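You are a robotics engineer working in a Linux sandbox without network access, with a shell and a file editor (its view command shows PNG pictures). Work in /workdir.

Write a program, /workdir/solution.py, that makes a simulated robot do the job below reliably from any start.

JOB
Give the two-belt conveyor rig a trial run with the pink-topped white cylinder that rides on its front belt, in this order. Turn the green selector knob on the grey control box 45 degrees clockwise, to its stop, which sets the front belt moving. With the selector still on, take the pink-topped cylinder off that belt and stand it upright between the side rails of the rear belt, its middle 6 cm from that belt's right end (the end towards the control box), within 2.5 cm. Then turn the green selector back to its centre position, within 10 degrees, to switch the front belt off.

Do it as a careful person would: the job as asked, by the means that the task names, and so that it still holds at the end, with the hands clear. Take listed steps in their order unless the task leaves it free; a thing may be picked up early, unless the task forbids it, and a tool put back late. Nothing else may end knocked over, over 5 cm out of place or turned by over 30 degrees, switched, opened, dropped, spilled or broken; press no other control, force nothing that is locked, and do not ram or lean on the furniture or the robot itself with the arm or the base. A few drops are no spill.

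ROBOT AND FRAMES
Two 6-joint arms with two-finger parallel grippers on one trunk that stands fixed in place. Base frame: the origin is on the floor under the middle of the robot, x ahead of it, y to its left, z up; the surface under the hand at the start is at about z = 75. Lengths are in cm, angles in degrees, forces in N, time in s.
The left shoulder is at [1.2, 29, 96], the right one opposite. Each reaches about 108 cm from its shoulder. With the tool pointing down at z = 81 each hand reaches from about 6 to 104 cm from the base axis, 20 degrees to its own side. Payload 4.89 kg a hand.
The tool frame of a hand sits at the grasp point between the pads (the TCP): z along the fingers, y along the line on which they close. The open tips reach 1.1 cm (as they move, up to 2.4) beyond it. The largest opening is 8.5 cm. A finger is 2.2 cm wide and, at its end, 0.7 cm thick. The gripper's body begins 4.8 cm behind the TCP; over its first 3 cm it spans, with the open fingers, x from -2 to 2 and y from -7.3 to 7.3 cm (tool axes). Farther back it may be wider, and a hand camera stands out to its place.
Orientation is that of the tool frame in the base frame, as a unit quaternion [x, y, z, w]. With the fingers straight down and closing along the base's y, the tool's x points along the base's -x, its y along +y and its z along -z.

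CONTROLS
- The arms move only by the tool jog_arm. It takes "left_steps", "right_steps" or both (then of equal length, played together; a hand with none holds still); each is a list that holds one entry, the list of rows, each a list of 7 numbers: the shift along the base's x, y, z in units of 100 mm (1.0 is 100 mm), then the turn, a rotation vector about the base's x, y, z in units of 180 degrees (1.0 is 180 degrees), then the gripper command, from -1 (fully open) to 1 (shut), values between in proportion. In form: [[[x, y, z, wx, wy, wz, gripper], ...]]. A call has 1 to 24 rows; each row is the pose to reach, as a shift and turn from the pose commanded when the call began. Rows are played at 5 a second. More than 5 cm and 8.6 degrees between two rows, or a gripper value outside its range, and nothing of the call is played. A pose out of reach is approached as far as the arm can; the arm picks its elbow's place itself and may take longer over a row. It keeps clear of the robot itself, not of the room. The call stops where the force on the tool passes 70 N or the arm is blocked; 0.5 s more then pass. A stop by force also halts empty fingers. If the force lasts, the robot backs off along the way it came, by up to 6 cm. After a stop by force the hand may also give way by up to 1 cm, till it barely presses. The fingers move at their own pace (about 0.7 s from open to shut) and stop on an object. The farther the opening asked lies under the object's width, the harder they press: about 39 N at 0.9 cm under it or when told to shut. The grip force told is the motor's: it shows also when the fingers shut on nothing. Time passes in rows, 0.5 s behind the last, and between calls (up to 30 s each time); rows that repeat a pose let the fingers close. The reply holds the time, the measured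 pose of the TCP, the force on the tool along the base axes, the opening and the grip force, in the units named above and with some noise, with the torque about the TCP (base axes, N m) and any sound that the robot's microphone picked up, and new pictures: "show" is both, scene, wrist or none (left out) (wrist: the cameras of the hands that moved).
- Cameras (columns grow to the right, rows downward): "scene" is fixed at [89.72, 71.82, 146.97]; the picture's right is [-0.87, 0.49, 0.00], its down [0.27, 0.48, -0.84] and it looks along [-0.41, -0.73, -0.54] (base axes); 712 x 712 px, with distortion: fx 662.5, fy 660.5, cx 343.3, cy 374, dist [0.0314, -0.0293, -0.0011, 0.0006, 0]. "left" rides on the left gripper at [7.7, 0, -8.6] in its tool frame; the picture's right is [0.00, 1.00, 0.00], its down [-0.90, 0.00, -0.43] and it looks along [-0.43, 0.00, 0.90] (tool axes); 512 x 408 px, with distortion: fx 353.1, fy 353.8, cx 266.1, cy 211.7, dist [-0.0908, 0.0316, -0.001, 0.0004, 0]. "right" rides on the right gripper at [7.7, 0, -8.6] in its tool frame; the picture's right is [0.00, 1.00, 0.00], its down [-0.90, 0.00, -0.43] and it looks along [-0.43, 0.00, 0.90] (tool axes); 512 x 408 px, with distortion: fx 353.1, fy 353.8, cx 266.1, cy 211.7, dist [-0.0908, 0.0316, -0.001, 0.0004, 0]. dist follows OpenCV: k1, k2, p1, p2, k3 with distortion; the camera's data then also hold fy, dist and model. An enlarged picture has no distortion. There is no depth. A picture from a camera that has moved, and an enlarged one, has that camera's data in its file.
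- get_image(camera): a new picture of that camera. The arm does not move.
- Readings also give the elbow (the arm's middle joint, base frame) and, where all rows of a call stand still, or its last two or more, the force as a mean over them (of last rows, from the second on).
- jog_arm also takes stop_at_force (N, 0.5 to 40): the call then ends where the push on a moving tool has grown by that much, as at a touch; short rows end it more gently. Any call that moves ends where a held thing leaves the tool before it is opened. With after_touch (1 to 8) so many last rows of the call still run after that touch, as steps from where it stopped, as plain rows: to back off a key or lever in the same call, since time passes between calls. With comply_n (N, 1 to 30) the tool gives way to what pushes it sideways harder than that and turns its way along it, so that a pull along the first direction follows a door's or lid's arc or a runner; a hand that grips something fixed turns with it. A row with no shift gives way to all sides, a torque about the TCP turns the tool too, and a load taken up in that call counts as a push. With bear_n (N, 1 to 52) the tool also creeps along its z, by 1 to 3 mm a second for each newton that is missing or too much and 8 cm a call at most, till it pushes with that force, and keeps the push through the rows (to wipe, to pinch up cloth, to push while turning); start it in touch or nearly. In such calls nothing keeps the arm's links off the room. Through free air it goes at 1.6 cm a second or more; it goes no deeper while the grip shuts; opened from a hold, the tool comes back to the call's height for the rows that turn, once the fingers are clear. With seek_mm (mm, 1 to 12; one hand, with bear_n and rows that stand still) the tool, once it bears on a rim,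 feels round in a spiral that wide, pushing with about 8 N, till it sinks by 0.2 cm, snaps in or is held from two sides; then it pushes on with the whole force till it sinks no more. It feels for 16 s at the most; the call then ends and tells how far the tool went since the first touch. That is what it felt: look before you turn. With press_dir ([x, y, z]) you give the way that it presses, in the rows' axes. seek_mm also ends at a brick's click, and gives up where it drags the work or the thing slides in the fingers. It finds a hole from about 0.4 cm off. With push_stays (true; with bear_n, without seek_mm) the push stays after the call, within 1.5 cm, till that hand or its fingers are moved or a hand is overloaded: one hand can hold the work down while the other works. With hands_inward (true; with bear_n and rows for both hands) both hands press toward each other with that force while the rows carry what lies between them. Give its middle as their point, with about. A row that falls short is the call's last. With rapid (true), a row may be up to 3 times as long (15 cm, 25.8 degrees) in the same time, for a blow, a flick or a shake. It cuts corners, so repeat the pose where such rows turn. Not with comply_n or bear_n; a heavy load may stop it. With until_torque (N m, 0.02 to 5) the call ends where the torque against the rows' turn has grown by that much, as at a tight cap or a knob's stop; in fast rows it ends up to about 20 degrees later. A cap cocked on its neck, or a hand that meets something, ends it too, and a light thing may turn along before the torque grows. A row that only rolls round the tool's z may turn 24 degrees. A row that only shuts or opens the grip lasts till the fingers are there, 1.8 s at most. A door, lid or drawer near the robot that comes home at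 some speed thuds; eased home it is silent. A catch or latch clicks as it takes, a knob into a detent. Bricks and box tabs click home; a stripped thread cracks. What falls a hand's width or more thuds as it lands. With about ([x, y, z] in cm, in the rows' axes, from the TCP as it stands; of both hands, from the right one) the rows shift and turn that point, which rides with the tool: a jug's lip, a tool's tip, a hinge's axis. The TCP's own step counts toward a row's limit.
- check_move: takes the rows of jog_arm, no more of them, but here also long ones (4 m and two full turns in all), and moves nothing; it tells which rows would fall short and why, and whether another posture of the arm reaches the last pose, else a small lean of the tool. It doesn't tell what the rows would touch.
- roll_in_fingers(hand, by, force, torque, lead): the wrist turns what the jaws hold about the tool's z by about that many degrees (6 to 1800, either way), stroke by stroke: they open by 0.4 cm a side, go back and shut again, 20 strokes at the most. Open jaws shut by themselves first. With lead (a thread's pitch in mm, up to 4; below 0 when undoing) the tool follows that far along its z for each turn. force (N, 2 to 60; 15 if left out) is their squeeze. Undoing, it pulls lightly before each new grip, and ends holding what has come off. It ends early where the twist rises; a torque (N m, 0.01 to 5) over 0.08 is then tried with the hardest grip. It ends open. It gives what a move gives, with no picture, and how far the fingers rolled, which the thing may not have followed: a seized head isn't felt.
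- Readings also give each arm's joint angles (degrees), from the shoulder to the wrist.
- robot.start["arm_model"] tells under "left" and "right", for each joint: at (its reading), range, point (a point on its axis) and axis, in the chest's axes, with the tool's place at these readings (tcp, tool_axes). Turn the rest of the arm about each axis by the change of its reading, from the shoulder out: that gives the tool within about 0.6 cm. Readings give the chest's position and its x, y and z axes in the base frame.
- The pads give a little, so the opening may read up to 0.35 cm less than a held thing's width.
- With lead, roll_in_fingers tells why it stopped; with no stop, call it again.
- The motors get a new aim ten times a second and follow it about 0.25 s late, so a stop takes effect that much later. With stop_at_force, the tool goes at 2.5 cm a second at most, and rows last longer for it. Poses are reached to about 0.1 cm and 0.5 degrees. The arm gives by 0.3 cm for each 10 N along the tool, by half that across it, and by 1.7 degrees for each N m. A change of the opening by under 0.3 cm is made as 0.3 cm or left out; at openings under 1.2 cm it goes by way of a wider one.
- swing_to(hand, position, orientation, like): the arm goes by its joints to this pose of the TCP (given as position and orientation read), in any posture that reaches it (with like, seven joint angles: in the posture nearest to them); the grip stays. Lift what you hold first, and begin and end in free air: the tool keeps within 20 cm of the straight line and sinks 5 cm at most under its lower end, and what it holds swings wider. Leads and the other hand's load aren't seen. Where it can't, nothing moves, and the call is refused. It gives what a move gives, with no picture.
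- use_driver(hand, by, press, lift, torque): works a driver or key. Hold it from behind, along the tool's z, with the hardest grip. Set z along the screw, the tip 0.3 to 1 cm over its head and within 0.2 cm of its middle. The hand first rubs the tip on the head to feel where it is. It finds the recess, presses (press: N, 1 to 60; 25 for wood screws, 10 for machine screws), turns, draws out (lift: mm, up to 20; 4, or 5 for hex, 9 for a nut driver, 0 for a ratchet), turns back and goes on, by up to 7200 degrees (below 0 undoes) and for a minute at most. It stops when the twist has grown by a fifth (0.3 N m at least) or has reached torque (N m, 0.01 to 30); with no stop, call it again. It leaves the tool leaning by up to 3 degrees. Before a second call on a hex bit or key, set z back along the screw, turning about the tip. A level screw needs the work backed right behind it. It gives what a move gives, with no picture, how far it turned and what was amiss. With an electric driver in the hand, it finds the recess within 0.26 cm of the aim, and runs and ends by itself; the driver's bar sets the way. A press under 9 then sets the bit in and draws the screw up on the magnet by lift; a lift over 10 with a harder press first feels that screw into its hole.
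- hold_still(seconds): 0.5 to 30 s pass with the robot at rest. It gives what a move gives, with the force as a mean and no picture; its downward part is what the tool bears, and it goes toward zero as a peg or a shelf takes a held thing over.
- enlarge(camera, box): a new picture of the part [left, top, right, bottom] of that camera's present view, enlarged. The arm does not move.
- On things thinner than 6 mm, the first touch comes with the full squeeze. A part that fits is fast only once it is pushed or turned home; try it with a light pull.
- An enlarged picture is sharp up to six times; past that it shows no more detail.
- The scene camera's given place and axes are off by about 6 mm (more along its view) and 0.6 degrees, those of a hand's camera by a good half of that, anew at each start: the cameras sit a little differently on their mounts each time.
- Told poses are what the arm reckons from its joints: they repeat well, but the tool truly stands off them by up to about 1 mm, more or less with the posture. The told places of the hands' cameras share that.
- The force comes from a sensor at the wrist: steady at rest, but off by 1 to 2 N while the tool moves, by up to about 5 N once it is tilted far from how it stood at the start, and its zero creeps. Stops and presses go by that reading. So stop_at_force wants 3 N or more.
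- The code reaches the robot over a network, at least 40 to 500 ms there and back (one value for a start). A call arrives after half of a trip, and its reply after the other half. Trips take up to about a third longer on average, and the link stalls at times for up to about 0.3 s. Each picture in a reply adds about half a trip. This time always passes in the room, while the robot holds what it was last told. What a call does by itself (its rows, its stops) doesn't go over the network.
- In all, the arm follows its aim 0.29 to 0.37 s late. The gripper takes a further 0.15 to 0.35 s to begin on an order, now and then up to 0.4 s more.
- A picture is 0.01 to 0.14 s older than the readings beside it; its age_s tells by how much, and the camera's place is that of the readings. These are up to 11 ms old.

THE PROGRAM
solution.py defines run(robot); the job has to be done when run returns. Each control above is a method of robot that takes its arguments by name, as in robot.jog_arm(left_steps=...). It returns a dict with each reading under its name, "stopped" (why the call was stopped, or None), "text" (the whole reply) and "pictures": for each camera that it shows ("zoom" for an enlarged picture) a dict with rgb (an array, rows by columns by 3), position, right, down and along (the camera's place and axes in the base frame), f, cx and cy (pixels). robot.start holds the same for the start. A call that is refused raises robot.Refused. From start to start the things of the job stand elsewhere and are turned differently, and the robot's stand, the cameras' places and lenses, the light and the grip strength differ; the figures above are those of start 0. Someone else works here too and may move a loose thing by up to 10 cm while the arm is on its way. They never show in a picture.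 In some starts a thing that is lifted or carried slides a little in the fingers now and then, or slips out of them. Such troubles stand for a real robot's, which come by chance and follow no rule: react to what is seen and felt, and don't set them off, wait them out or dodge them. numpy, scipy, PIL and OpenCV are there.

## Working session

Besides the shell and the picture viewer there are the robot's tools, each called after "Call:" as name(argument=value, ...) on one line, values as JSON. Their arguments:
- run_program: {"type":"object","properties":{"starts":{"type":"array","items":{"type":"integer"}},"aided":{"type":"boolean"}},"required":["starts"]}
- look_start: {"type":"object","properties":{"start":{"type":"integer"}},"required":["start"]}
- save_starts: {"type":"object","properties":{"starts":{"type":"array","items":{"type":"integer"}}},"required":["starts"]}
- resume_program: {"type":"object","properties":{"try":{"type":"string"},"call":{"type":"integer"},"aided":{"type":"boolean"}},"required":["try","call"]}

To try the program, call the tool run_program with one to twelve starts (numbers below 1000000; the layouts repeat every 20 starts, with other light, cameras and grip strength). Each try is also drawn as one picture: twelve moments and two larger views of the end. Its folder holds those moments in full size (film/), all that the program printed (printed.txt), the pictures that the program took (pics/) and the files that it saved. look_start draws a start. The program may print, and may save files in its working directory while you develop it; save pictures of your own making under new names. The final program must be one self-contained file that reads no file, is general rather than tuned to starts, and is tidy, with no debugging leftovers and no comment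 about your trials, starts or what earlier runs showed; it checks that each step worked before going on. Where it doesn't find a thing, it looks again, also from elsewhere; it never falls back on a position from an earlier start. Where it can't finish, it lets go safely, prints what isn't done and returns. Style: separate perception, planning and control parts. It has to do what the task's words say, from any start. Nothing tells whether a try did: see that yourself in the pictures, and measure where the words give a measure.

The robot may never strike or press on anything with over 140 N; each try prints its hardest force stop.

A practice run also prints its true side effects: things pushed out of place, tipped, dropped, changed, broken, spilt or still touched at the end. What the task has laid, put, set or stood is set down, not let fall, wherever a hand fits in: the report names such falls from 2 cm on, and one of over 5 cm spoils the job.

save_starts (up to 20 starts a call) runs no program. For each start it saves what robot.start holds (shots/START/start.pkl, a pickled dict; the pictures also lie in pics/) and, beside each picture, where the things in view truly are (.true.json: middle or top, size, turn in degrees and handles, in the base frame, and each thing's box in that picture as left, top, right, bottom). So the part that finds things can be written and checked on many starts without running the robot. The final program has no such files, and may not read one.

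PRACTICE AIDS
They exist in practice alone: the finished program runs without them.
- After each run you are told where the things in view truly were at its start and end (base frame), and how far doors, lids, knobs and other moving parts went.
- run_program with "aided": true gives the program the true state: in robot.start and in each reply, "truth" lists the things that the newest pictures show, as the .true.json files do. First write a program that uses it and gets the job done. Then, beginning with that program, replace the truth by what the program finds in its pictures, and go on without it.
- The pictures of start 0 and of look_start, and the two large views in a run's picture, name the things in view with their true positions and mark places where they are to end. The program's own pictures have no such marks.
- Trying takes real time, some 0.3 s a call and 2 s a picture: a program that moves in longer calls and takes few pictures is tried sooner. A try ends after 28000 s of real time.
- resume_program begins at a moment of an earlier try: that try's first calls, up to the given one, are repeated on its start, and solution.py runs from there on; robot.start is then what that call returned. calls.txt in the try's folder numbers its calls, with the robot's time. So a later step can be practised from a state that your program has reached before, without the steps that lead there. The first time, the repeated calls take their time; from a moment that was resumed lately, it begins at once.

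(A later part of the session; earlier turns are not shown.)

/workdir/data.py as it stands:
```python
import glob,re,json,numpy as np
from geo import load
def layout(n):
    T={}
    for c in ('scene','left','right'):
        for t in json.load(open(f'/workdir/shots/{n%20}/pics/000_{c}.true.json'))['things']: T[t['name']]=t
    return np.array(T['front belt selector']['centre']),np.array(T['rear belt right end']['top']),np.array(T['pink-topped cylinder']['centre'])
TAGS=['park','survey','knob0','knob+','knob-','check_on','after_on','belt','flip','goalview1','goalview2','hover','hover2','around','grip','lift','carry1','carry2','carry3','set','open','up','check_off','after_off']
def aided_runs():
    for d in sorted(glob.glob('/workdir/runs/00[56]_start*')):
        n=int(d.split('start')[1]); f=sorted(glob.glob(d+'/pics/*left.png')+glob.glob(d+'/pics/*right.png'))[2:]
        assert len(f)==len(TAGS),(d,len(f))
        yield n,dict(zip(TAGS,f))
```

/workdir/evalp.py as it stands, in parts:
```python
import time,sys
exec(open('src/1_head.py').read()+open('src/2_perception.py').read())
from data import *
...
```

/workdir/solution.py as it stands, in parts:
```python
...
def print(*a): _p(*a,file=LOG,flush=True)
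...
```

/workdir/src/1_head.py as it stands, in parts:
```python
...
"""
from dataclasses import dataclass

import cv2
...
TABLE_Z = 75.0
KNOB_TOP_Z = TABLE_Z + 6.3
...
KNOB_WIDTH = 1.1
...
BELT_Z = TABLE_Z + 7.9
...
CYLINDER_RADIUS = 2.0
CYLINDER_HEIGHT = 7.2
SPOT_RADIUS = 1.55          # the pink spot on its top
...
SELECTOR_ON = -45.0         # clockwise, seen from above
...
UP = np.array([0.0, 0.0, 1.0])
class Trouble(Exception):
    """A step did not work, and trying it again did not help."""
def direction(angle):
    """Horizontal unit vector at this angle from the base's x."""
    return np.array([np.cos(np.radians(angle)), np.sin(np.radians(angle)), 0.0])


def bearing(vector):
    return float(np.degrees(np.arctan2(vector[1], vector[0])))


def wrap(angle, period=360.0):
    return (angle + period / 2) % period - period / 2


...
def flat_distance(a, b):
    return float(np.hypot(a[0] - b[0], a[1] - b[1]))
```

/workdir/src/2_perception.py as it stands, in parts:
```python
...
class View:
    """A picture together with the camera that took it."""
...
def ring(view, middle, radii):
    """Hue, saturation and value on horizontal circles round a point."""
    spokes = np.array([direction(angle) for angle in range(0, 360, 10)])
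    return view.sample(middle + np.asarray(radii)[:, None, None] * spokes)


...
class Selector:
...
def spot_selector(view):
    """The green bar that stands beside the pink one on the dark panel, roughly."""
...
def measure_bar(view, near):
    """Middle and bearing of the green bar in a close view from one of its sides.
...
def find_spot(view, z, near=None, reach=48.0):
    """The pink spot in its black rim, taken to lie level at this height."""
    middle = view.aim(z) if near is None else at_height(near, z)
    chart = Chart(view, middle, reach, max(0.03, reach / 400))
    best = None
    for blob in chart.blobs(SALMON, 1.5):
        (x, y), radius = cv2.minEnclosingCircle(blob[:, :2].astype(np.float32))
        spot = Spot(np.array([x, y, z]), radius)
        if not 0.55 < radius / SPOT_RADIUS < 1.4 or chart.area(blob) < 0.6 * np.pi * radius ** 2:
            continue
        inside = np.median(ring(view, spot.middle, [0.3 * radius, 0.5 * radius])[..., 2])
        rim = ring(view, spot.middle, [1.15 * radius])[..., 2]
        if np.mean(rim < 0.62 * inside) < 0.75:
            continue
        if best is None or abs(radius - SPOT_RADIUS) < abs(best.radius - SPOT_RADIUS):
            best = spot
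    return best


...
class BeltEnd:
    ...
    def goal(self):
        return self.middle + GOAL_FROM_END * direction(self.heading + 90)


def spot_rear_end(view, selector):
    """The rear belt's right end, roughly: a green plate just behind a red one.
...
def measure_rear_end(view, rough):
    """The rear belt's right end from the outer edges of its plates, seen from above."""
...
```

```bash
cd /workdir && python - <<'E'
p='src/2_perception.py'; s=open(p).read()
s=s.replace("""        rim = ring(view, spot.middle, [1.15 * radius])[..., 2]
        if np.mean(rim < 0.62 * inside) < 0.75:""","""        rim = ring(view, spot.middle, np.linspace(1.0, 1.24, 4) * radius)[..., 2].min(0)
        if np.mean(rim < 0.62 * inside) < 0.85:""")
open(p,'w').write(s)
p='src/1_head.py'; s=open(p).read()
s=s.replace("from dataclasses import dataclass\n","from dataclasses import dataclass, replace\n")
open(p,'w').write(s)
E
cat > src/3_planning.py <<'E'
# --------------------------------------------------------------------------
# Planning
# --------------------------------------------------------------------------

SIDE = {"left": 1.0, "right": -1.0}
FINGERS_DOWN = Rotation.from_quat([0, 1, 0, 0])
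ROW_TURN = 7.5              # the most that one row turns the hand
CLEAR_Z = TABLE_Z + 35      # the hand can turn freely above everything here
GRASP_DEPTH = 2.3           # from the cylinder's top down to the TCP
CARRY_LIFT = 3.8            # takes its foot well over the rails
LEANS = (30.0, 38.0, 45.0, 52.0)


@dataclass
class Pose:
    """A place of the TCP and a turn of the hand.

    The fingers point down, lean by tilt towards the bearing azimuth and are
    rolled about themselves. The angles are never wrapped, so that a path
    between two poses does not wind the wrist up.
    """
    position: np.ndarray
    azimuth: float = 0.0
    tilt: float = 0.0
    roll: float = 0.0

    def angles(self):
        return np.array([self.azimuth, self.tilt, self.roll])

    def rotation(self):
        return Rotation.from_euler("ZYZ", self.angles() * [1, -1, 1], degrees=True) * FINGERS_DOWN

    def at(self, position):
        return replace(self, position=np.asarray(position, float))

    def at_height(self, z):
        return self.at(at_height(self.position, z))


def path(start, end, step):
    """Evenly spaced poses after start and up to end, each one row from the last."""
    shift, turn = end.position - start.position, end.angles() - start.angles()
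    count = int(max(1, np.ceil(np.linalg.norm(shift) / step), np.ceil(np.abs(turn).sum() / ROW_TURN)))
    return [Pose(start.position + shift * k / count, *(start.angles() + turn * k / count))
            for k in range(1, count + 1)]


def rest_pose(hand):
    """High up on the hand's own side, out of the other hand's way."""
    return Pose(np.array([45.0, 40.0 * SIDE[hand], CLEAR_Z + 6]))


def table_lookouts():
    """Poses from which the right hand's camera scans its half of the table."""
    places = [(45, -28), (58, -36), (58, -15), (42, -48), (70, -30), (42, -5)]
    return [Pose(np.array([x, y, CLEAR_Z + 6])) for x, y in places]


def belt_lookouts(selector):
    """Poses from which the right hand's camera sees the belts beside the control box."""
    ahead, left = direction(selector.heading), direction(selector.heading + 90)
    places = [(8, 24), (14, 20), (4, 32), (12, 40), (0, 16)]
    return [Pose(at_height(selector.top + a * ahead + b * left, CLEAR_Z + 4)) for a, b in places]


def over_selector(selector, height, turn):
    """Fingers down over the selector, fitting a bar that is turned so far."""
    return Pose(selector.top + height * UP, roll=selector.heading + turn)


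@dataclass
class Stance:
    """How a hand works over the belts: leaning away from its arm's base, camera on top.

    The rear belt lies beyond the reach of a hand that points straight down.
    """
    hand: str
    base: np.ndarray
    tilt: float

    def pose(self, position):
        side = SIDE[self.hand]
        return Pose(position, bearing(position - self.base) - 8 * side, self.tilt, 180 * side)


def nearer_hand(arm_model, point):
    """The hand whose arm is based nearer to a point, and that base."""
    bases = {hand: np.array(arm_model[hand]["point"][0], float) for hand in SIDE}
    hand = min(bases, key=lambda name: flat_distance(bases[name], point))
    return hand, bases[hand]


def rear_end_lookouts(stance, end):
    """Poses for close views of the rear belt's end, the best ones first."""
    ahead, left = direction(end.heading), direction(end.heading + 90)
    places = [(0, 0, 13), (-3, 0, 14), (-6, 0, 16), (-2, 3, 17), (-8, -2, 13)]
    return [stance.pose(end.goal() + a * ahead + b * left + height * UP) for a, b, height in places]


def stands_at_goal(spot, end):
    """Whether a spot found at the height of a standing cylinder's top is that, and in place."""
    miss = spot.middle - end.goal()
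    return (abs(miss @ direction(end.heading)) < 1.4 and abs(miss @ direction(end.heading + 90)) < 1.5
            and abs(spot.radius / SPOT_RADIUS - 1) < 0.15)


E
cat > src/4_control.py <<'E'
# --------------------------------------------------------------------------
# Control
# --------------------------------------------------------------------------

ATTEMPTS = 4
ROWS_PER_CALL = 22

# Gripper commands.
OPEN = -1.0
RELEASE = -0.6
ROUND_BAR = 0.2
ON_BAR = 0.9
SHUT = 1.0


class Arm:
    """One arm with its gripper and its camera."""

    def __init__(self, robot, hand):
        self.robot, self.hand = robot, hand
        self.grip = OPEN
        self._note(robot.start)
        heading = bearing((self.rotation * FINGERS_DOWN.inv()).apply([1, 0, 0]))
        self.pose = Pose(self.position, roll=heading)

    def _note(self, reply):
        self.position = np.array(reply[self.hand + "_position"], float)
        self.rotation = Rotation.from_quat(reply[self.hand + "_orientation"])
        self.width = reply[self.hand + "_grip_width"]

    def _steps(self, poses):
        rows = [np.r_[(pose.position - self.position) / 10,
                      (pose.rotation() * self.rotation.inv()).as_rotvec() / np.pi,
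                      self.grip].tolist() for pose in poses]
        return {self.hand + "_steps": [rows]}

    def _miss(self, pose):
        """How far the hand is from a pose, with five degrees counted as one cm."""
        turn = np.degrees((pose.rotation() * self.rotation.inv()).magnitude())
        return np.linalg.norm(pose.position - self.position) + turn / 5

    def _play(self, poses, **guards):
        while poses:
            part, poses = poses[:ROWS_PER_CALL], poses[ROWS_PER_CALL:]
            reply = self.robot.jog_arm(**self._steps(part), show="none", **guards)
            self._note(reply)
            self.pose = min([self.pose] + part, key=self._miss).at(self.position)
            if reply["stopped"] or self._miss(part[-1]) > 1.2:
                return False
            self.pose = part[-1]
        return True

    def move(self, pose, step=4.0, **guards):
        """Goes straight to a pose, so many cm a row; tells whether it got there."""
        return self._play(path(self.pose, pose, step) + [pose], **guards)

    def travel(self, pose):
        """Goes to a pose in free air that the job cannot do without."""
        if not self.move(pose):
            raise Trouble(f"the {self.hand} hand was held up on its way")

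    def rise(self, z):
        if self.position[2] < z:
            self.move(self.pose.at_height(z), step=2.5)

    def set_grip(self, command):
        self.grip = command
        self._play([self.pose] * 6)

    def reaches(self, pose):
        return "every row is in reach" in self.robot.check_move(**self._steps([pose]))["text"]

    def look(self, pose=None):
        if pose is not None:
            self.move(pose)
        return View(self.robot.get_image(camera=self.hand)["pictures"][self.hand])

    def holds_cylinder(self):
        return self.grip == SHUT and abs(self.width - 2 * CYLINDER_RADIUS) < 0.9


def first_found(findings, what):
    for found in findings:
        if found is not None:
            return found
    raise Trouble(f"{what} was not found")


class SelectorWork:
    """Finds the green selector and turns it."""

    def __init__(self, arm):
        self.arm = arm
        self.selector = None
        self.turn = 0.0         # from its centre position, anticlockwise

    def find(self):
        self.selector = first_found(map(self._find_from, table_lookouts()), "the green selector")

    def _find_from(self, lookout):
        self.arm.rise(CLEAR_Z)
        rough = spot_selector(self.arm.look(lookout))
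        if rough is None:
            return None
        rough = spot_selector(self.arm.look(over_selector(rough, 15, 0)))
        if rough is None:
            return None
        # Views from opposite sides cancel the error of the camera's mount.
        bars = [measure_bar(self.arm.look(over_selector(rough, 8, side)), rough.top) for side in (-90, 90)]
        if any(bar is None for bar in bars):
            return None
        skew = np.mean([wrap(angle - rough.heading, 180) for _, angle in bars])
        self.turn = 0.0 if abs(skew) < 10 else skew
        return Selector(np.mean([middle for middle, _ in bars], 0), rough.heading + skew - self.turn)

    def turn_to(self, target):
        for _ in range(ATTEMPTS):
            self._twist(target)
            self.turn = self._read_turn(target)
            if abs(self.turn - target) < 5:
                return
        raise Trouble(f"the selector stands at {-self.turn:.0f} degrees clockwise")

    def _twist(self, target):
        arm = self.arm
        arm.grip = ROUND_BAR
        arm.travel(over_selector(self.selector, 6, self.turn))
        if arm.move(over_selector(self.selector, 1.2, self.turn), step=1.0, stop_at_force=8):
            arm.set_grip(ON_BAR)
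            if abs(arm.width - KNOB_WIDTH) < 0.5:
                onto_stop = np.sign(target)
                arm.move(over_selector(self.selector, 1.2, target + onto_stop))
            arm.set_grip(ROUND_BAR)
        arm.rise(KNOB_TOP_Z + 8)
        arm.grip = OPEN

    def _read_turn(self, expected):
        poses = [over_selector(self.selector, height, expected + side)
                 for height in (8, 11) for side in (90, -90)]
        bars = (measure_bar(self.arm.look(pose), self.selector.top) for pose in poses)
        _, angle = first_found(bars, "the selector's bar")
        return wrap(angle - self.selector.heading, 180)

    def approach(self):
        self.arm.rise(CLEAR_Z)
        self.arm.travel(over_selector(self.selector, CLEAR_Z - KNOB_TOP_Z, self.turn))

    def withdraw(self):
        self.arm.travel(over_selector(self.selector, CLEAR_Z - KNOB_TOP_Z, 0))


def survey_belts(arm, selector):
    """The cylinder's top once it has come to rest, and the rear belt's end, both roughly."""
    top = end = None
    for lookout in belt_lookouts(selector):
        view = arm.look(lookout)
        end = end or spot_rear_end(view, selector)
        top = top or await_rest(arm, find_spot(view, BELT_Z + CYLINDER_HEIGHT))
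        if top and end:
            return top.middle, end
    raise Trouble("the cylinder was not found" if end else "the rear belt's end was not found")


def await_rest(arm, spot):
    """Watches a spot till it stands still; None if it gets out of sight or never does."""
    for _ in range(20):
        if spot is None:
            break
        arm.robot.hold_still(seconds=0.5)
        earlier, spot = spot, find_spot(arm.look(), spot.middle[2])
        if spot and flat_distance(spot.middle, earlier.middle) < 0.3:
            return spot
    return None


class CylinderWork:
    """Takes the cylinder off the front belt and stands it on the rear one."""

    def __init__(self, arm, base, top, end):
        self.arm, self.top, self.end = arm, top, end
        self.stance = Stance(arm.hand, base, LEANS[0])

    def prepare(self):
        """Turns the hand over, picks its lean and measures the place for the cylinder."""
        arm = self.arm
        arm.travel(self.stance.pose(at_height(self.top, CLEAR_Z)))
        farthest = self.end.goal() + 2 * direction(self.end.heading) + 13 * UP
        stances = (replace(self.stance, tilt=lean) for lean in LEANS)
        self.stance = first_found((stance for stance in stances if arm.reaches(stance.pose(farthest))),
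                                  "a way to reach the rear belt")
        ends = (measure_rear_end(arm.look(pose), self.end) for pose in rear_end_lookouts(self.stance, self.end))
        self.end = first_found(ends, "the rear belt's end")

    def transfer(self):
        for _ in range(ATTEMPTS):
            if self._pick() and self._place() and self._in_place():
                return
        raise Trouble("the cylinder could not be stood in its place")

    def _pick(self):
        arm = self.arm
        arm.grip = OPEN
        arm.rise(self.top[2] + 9)
        for height in (10, 4, 4, 4):
            spot = find_spot(arm.look(self.stance.pose(self.top + height * UP)), self.top[2], self.top, 14)
            if spot is None:
                return False
            settled = flat_distance(spot.middle, self.top) < 1.0
            self.top = spot.middle
            if settled and height < 10:
                break
        if not arm.move(self.stance.pose(self.top - GRASP_DEPTH * UP), step=1.5, stop_at_force=8):
            return False
        spot = find_spot(arm.look(), self.top[2], self.top, 5)
        if spot is None or flat_distance(spot.middle, self.top) > 1.0:
            return False
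        arm.set_grip(SHUT)
        return arm.holds_cylinder()

    def _place(self):
        arm = self.arm
        standing_z = BELT_Z + CYLINDER_HEIGHT - GRASP_DEPTH
        arm.look()
        arm.move(arm.pose.at_height(standing_z + CARRY_LIFT), step=1.5)
        if not arm.holds_cylinder():
            return False
        arm.move(self.stance.pose(at_height(self.end.goal(), standing_z + CARRY_LIFT)), step=2)
        if not arm.holds_cylinder():
            return False
        held = find_spot(arm.look(), arm.position[2] + GRASP_DEPTH, arm.position, 5)
        offset = held.middle - arm.position if held else np.zeros(3)
        arm.move(arm.pose.at(at_height(self.end.goal() - offset, standing_z + CARRY_LIFT)))
        arm.move(arm.pose.at_height(standing_z - 1.0), step=0.5, stop_at_force=5)
        self.top = at_height(self.end.goal(), BELT_Z + CYLINDER_HEIGHT)
        arm.set_grip(RELEASE)
        return True

    def _in_place(self):
        self.arm.rise(self.top[2] + 6)
        spot = find_spot(self.arm.look(), self.top[2], self.top, 8)
        return spot is not None and stands_at_goal(spot, self.end)

    def withdraw(self):
        arm = self.arm
        arm.grip = OPEN
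        arm.rise(BELT_Z + 13)
        inward = self.stance.base - arm.position
        near = arm.position + direction(bearing(inward)) * max(0.0, np.linalg.norm(inward[:2]) - 66)
        arm.travel(self.stance.pose(at_height(near, CLEAR_Z)))
        arm.travel(Pose(arm.position))


def run(robot):
    arms = {hand: Arm(robot, hand) for hand in SIDE}
    arms["left"].travel(rest_pose("left"))
    knob = SelectorWork(arms["right"])
    knob.find()
    knob.turn_to(SELECTOR_ON)
    knob.withdraw()
    top, end = survey_belts(arms["right"], knob.selector)
    hand, base = nearer_hand(robot.start["arm_model"], end.goal())
    if hand == "left":
        arms["right"].travel(rest_pose("right"))
    work = CylinderWork(arms[hand], base, top, end)
    work.prepare()
    try:
        work.transfer()
    except Trouble as trouble:
        print(trouble)
    work.withdraw()
    if hand == "left":
        arms["left"].travel(rest_pose("left"))
    knob.approach()
    knob.turn_to(0.0)
    knob.withdraw()
E
cat > src/9_dev.py <<'E'


# ---- development wrapper (not part of the final program) ----
_LOG = open("log.txt", "w")
def _log(*a): print(*a, file=_LOG, flush=True)
def _r(a, n=2): return np.round(np.asarray(a, float), n).tolist()
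class _Spy:
    def __init__(s, robot): s._robot = robot; s.start = robot.start; s.Refused = robot.Refused; s.n = 0
    def __getattr__(s, name):
        f = getattr(s._robot, name)
        def call(**kw):
            r = f(**kw); s.n += 1
            T = {x["name"]: x for x in r.get("truth") or []}
            c = T.get("pink-topped cylinder")
            tr = ("TRUTH", c.get("centre"), c.get("tilt")) if c else ""
            if name == "jog_arm":
                h = "left" if "left_steps" in kw else "right"
                _log(s.n, r["time"], h[0], r[h + "_position"], "j6", r[h + "_joint angles"][6], "F", r[h + "_ft_force"], r[h + "_ft_torque"][2],
                     "w", r[h + "_grip_width"], r[h + "_grasp_force"], (r["stopped"] or "")[:90], [l for l in r["text"].split("\n") if "heard" in l or "reach" in l] or "", tr)
            elif name == "check_move": _log(s.n, name, r["text"][:100].replace("\n", " "))
            else: _log(s.n, name, tr)
            return r
        return call
def _spy(name):
    f = globals()[name]
    def g(*a, **k):
        out = f(*a, **k)
        show = {k: _r(v) for k, v in vars(out).items()} if hasattr(out, "__dataclass_fields__") else ([_r(v) for v in out] if isinstance(out, tuple) else out)
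        _log("    ", name, show); return out
    globals()[name] = g
for _n in ("spot_selector", "measure_bar", "find_spot", "spot_rear_end", "measure_rear_end", "stands_at_goal"): _spy(_n)
_run = run
def run(robot): _run(_Spy(robot))
E
cat > build.sh <<'E'
#!/bin/bash
cd /workdir
cat src/1_head.py src/2_perception.py src/3_planning.py src/4_control.py > solution.py
for x in "$@"; do cat src/$x.py >> solution.py; done
python -m py_compile solution.py && wc -l solution.py
E
chmod +x build.sh; ./build.sh 9_dev; python evalp.py | grep spot
```

```text
698 solution.py
    spot [0.2, -0.27, 1.68] [-0.2, 0.18, 1.64] [-0.16, 0.15, 1.63] [-0.17, 0.17, 1.61] [-0.22, 0.14, 1.61] [-0.16, 0.13, 1.6] [-0.15, 0.18, 1.6]
    spot [0.27, -0.28, 1.61] [-0.12, 0.26, 1.56] [-0.02, 0.31, 1.54] [-0.0, 0.26, 1.49] [0.03, 0.27, 1.44] [0.04, 0.28, 1.43] [0.09, 0.34, 1.51]
    spot [-0.08, 0.15, 1.76] [-0.11, 0.04, 1.63] [-0.06, 0.08, 1.61] [-0.09, 0.06, 1.57] [-0.09, 0.11, 1.54] [-0.08, 0.09, 1.53] [-0.08, 0.06, 1.55]
    spot [0.27, 0.03, 1.65] [0.01, -0.05, 1.6] [0.0, -0.07, 1.59] [0.02, -0.01, 1.58] [-0.01, -0.03, 1.58] [0.02, -0.0, 1.58] [0.04, -0.04, 1.59]
    spot [0.03, -0.16, 1.66] [-0.19, 0.11, 1.63] [-0.17, 0.11, 1.6] [-0.19, 0.07, 1.57] [-0.22, 0.02, 1.59] [-0.19, -0.0, 1.59] [-0.12, 0.12, 1.59]
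    spot [0.11, 0.2, 1.6] [-0.18, -0.02, 1.58] [-0.2, -0.03, 1.59] [-0.21, -0.06, 1.56] [-0.25, -0.07, 1.54] [-0.27, -0.08, 1.54] [-0.13, -0.08, 1.54]
    spot [-0.04, 0.17, 1.66] [0.1, -0.19, 1.59] [0.09, -0.23, 1.6] [0.05, -0.23, 1.58] [-0.01, -0.3, 1.56] [-0.03, -0.22, 1.56] [0.13, -0.06, 1.58]
    spot [0.36, 0.13, 1.65] [-0.22, -0.2, 1.58] [-0.21, -0.22, 1.57] [-0.17, -0.26, 1.55] [-0.17, -0.31, 1.52] [-0.14, -0.28, 1.52] [-0.13, -0.25, 1.56]
    spot [-0.0, 0.17, 1.71] [0.01, -0.12, 1.68] [0.01, -0.18, 1.65] [-0.01, -0.24, 1.63] [-0.06, -0.33, 1.62] [-0.12, -0.22, 1.62] [-0.02, -0.14, 1.6]
    spot [0.09, -0.33, 1.6] [-0.14, 0.38, 1.54] [-0.07, 0.35, 1.53] [-0.05, 0.33, 1.49] [-0.02, 0.34, 1.46] [-0.04, 0.35, 1.46] [0.06, 0.4, 1.5]
    spot [0.32, -0.13, 1.68] [0.15, -0.09, 1.54] [0.14, -0.05, 1.52] [0.12, -0.06, 1.5] [0.1, -0.09, 1.47] [0.19, -0.02, 1.46] [0.19, 0.02, 1.5]
    spot [0.03, -0.23, 1.6] [-0.29, 0.3, 1.58] [-0.25, 0.26, 1.58] [-0.23, 0.21, 1.57] [-0.29, 0.16, 1.56] [-0.3, 0.18, 1.57] [-0.17, 0.3, 1.56]
    spot [0.47, -0.36, 1.71] [-0.41, -0.02, 1.68] [-0.42, 0.01, 1.66] [-0.49, 0.05, 1.65] [-0.54, 0.0, 1.63] [-0.55, 0.06, 1.63] [-0.34, 0.1, 1.65]
    spot [0.54, 0.18, 1.52] [-0.31, -0.58, 1.49] [-0.3, -0.55, 1.52] [-0.31, -0.55, 1.52] [-0.37, -0.57, 1.54] [-0.32, -0.52, 1.54] [-0.5, -0.57, 1.54]
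```

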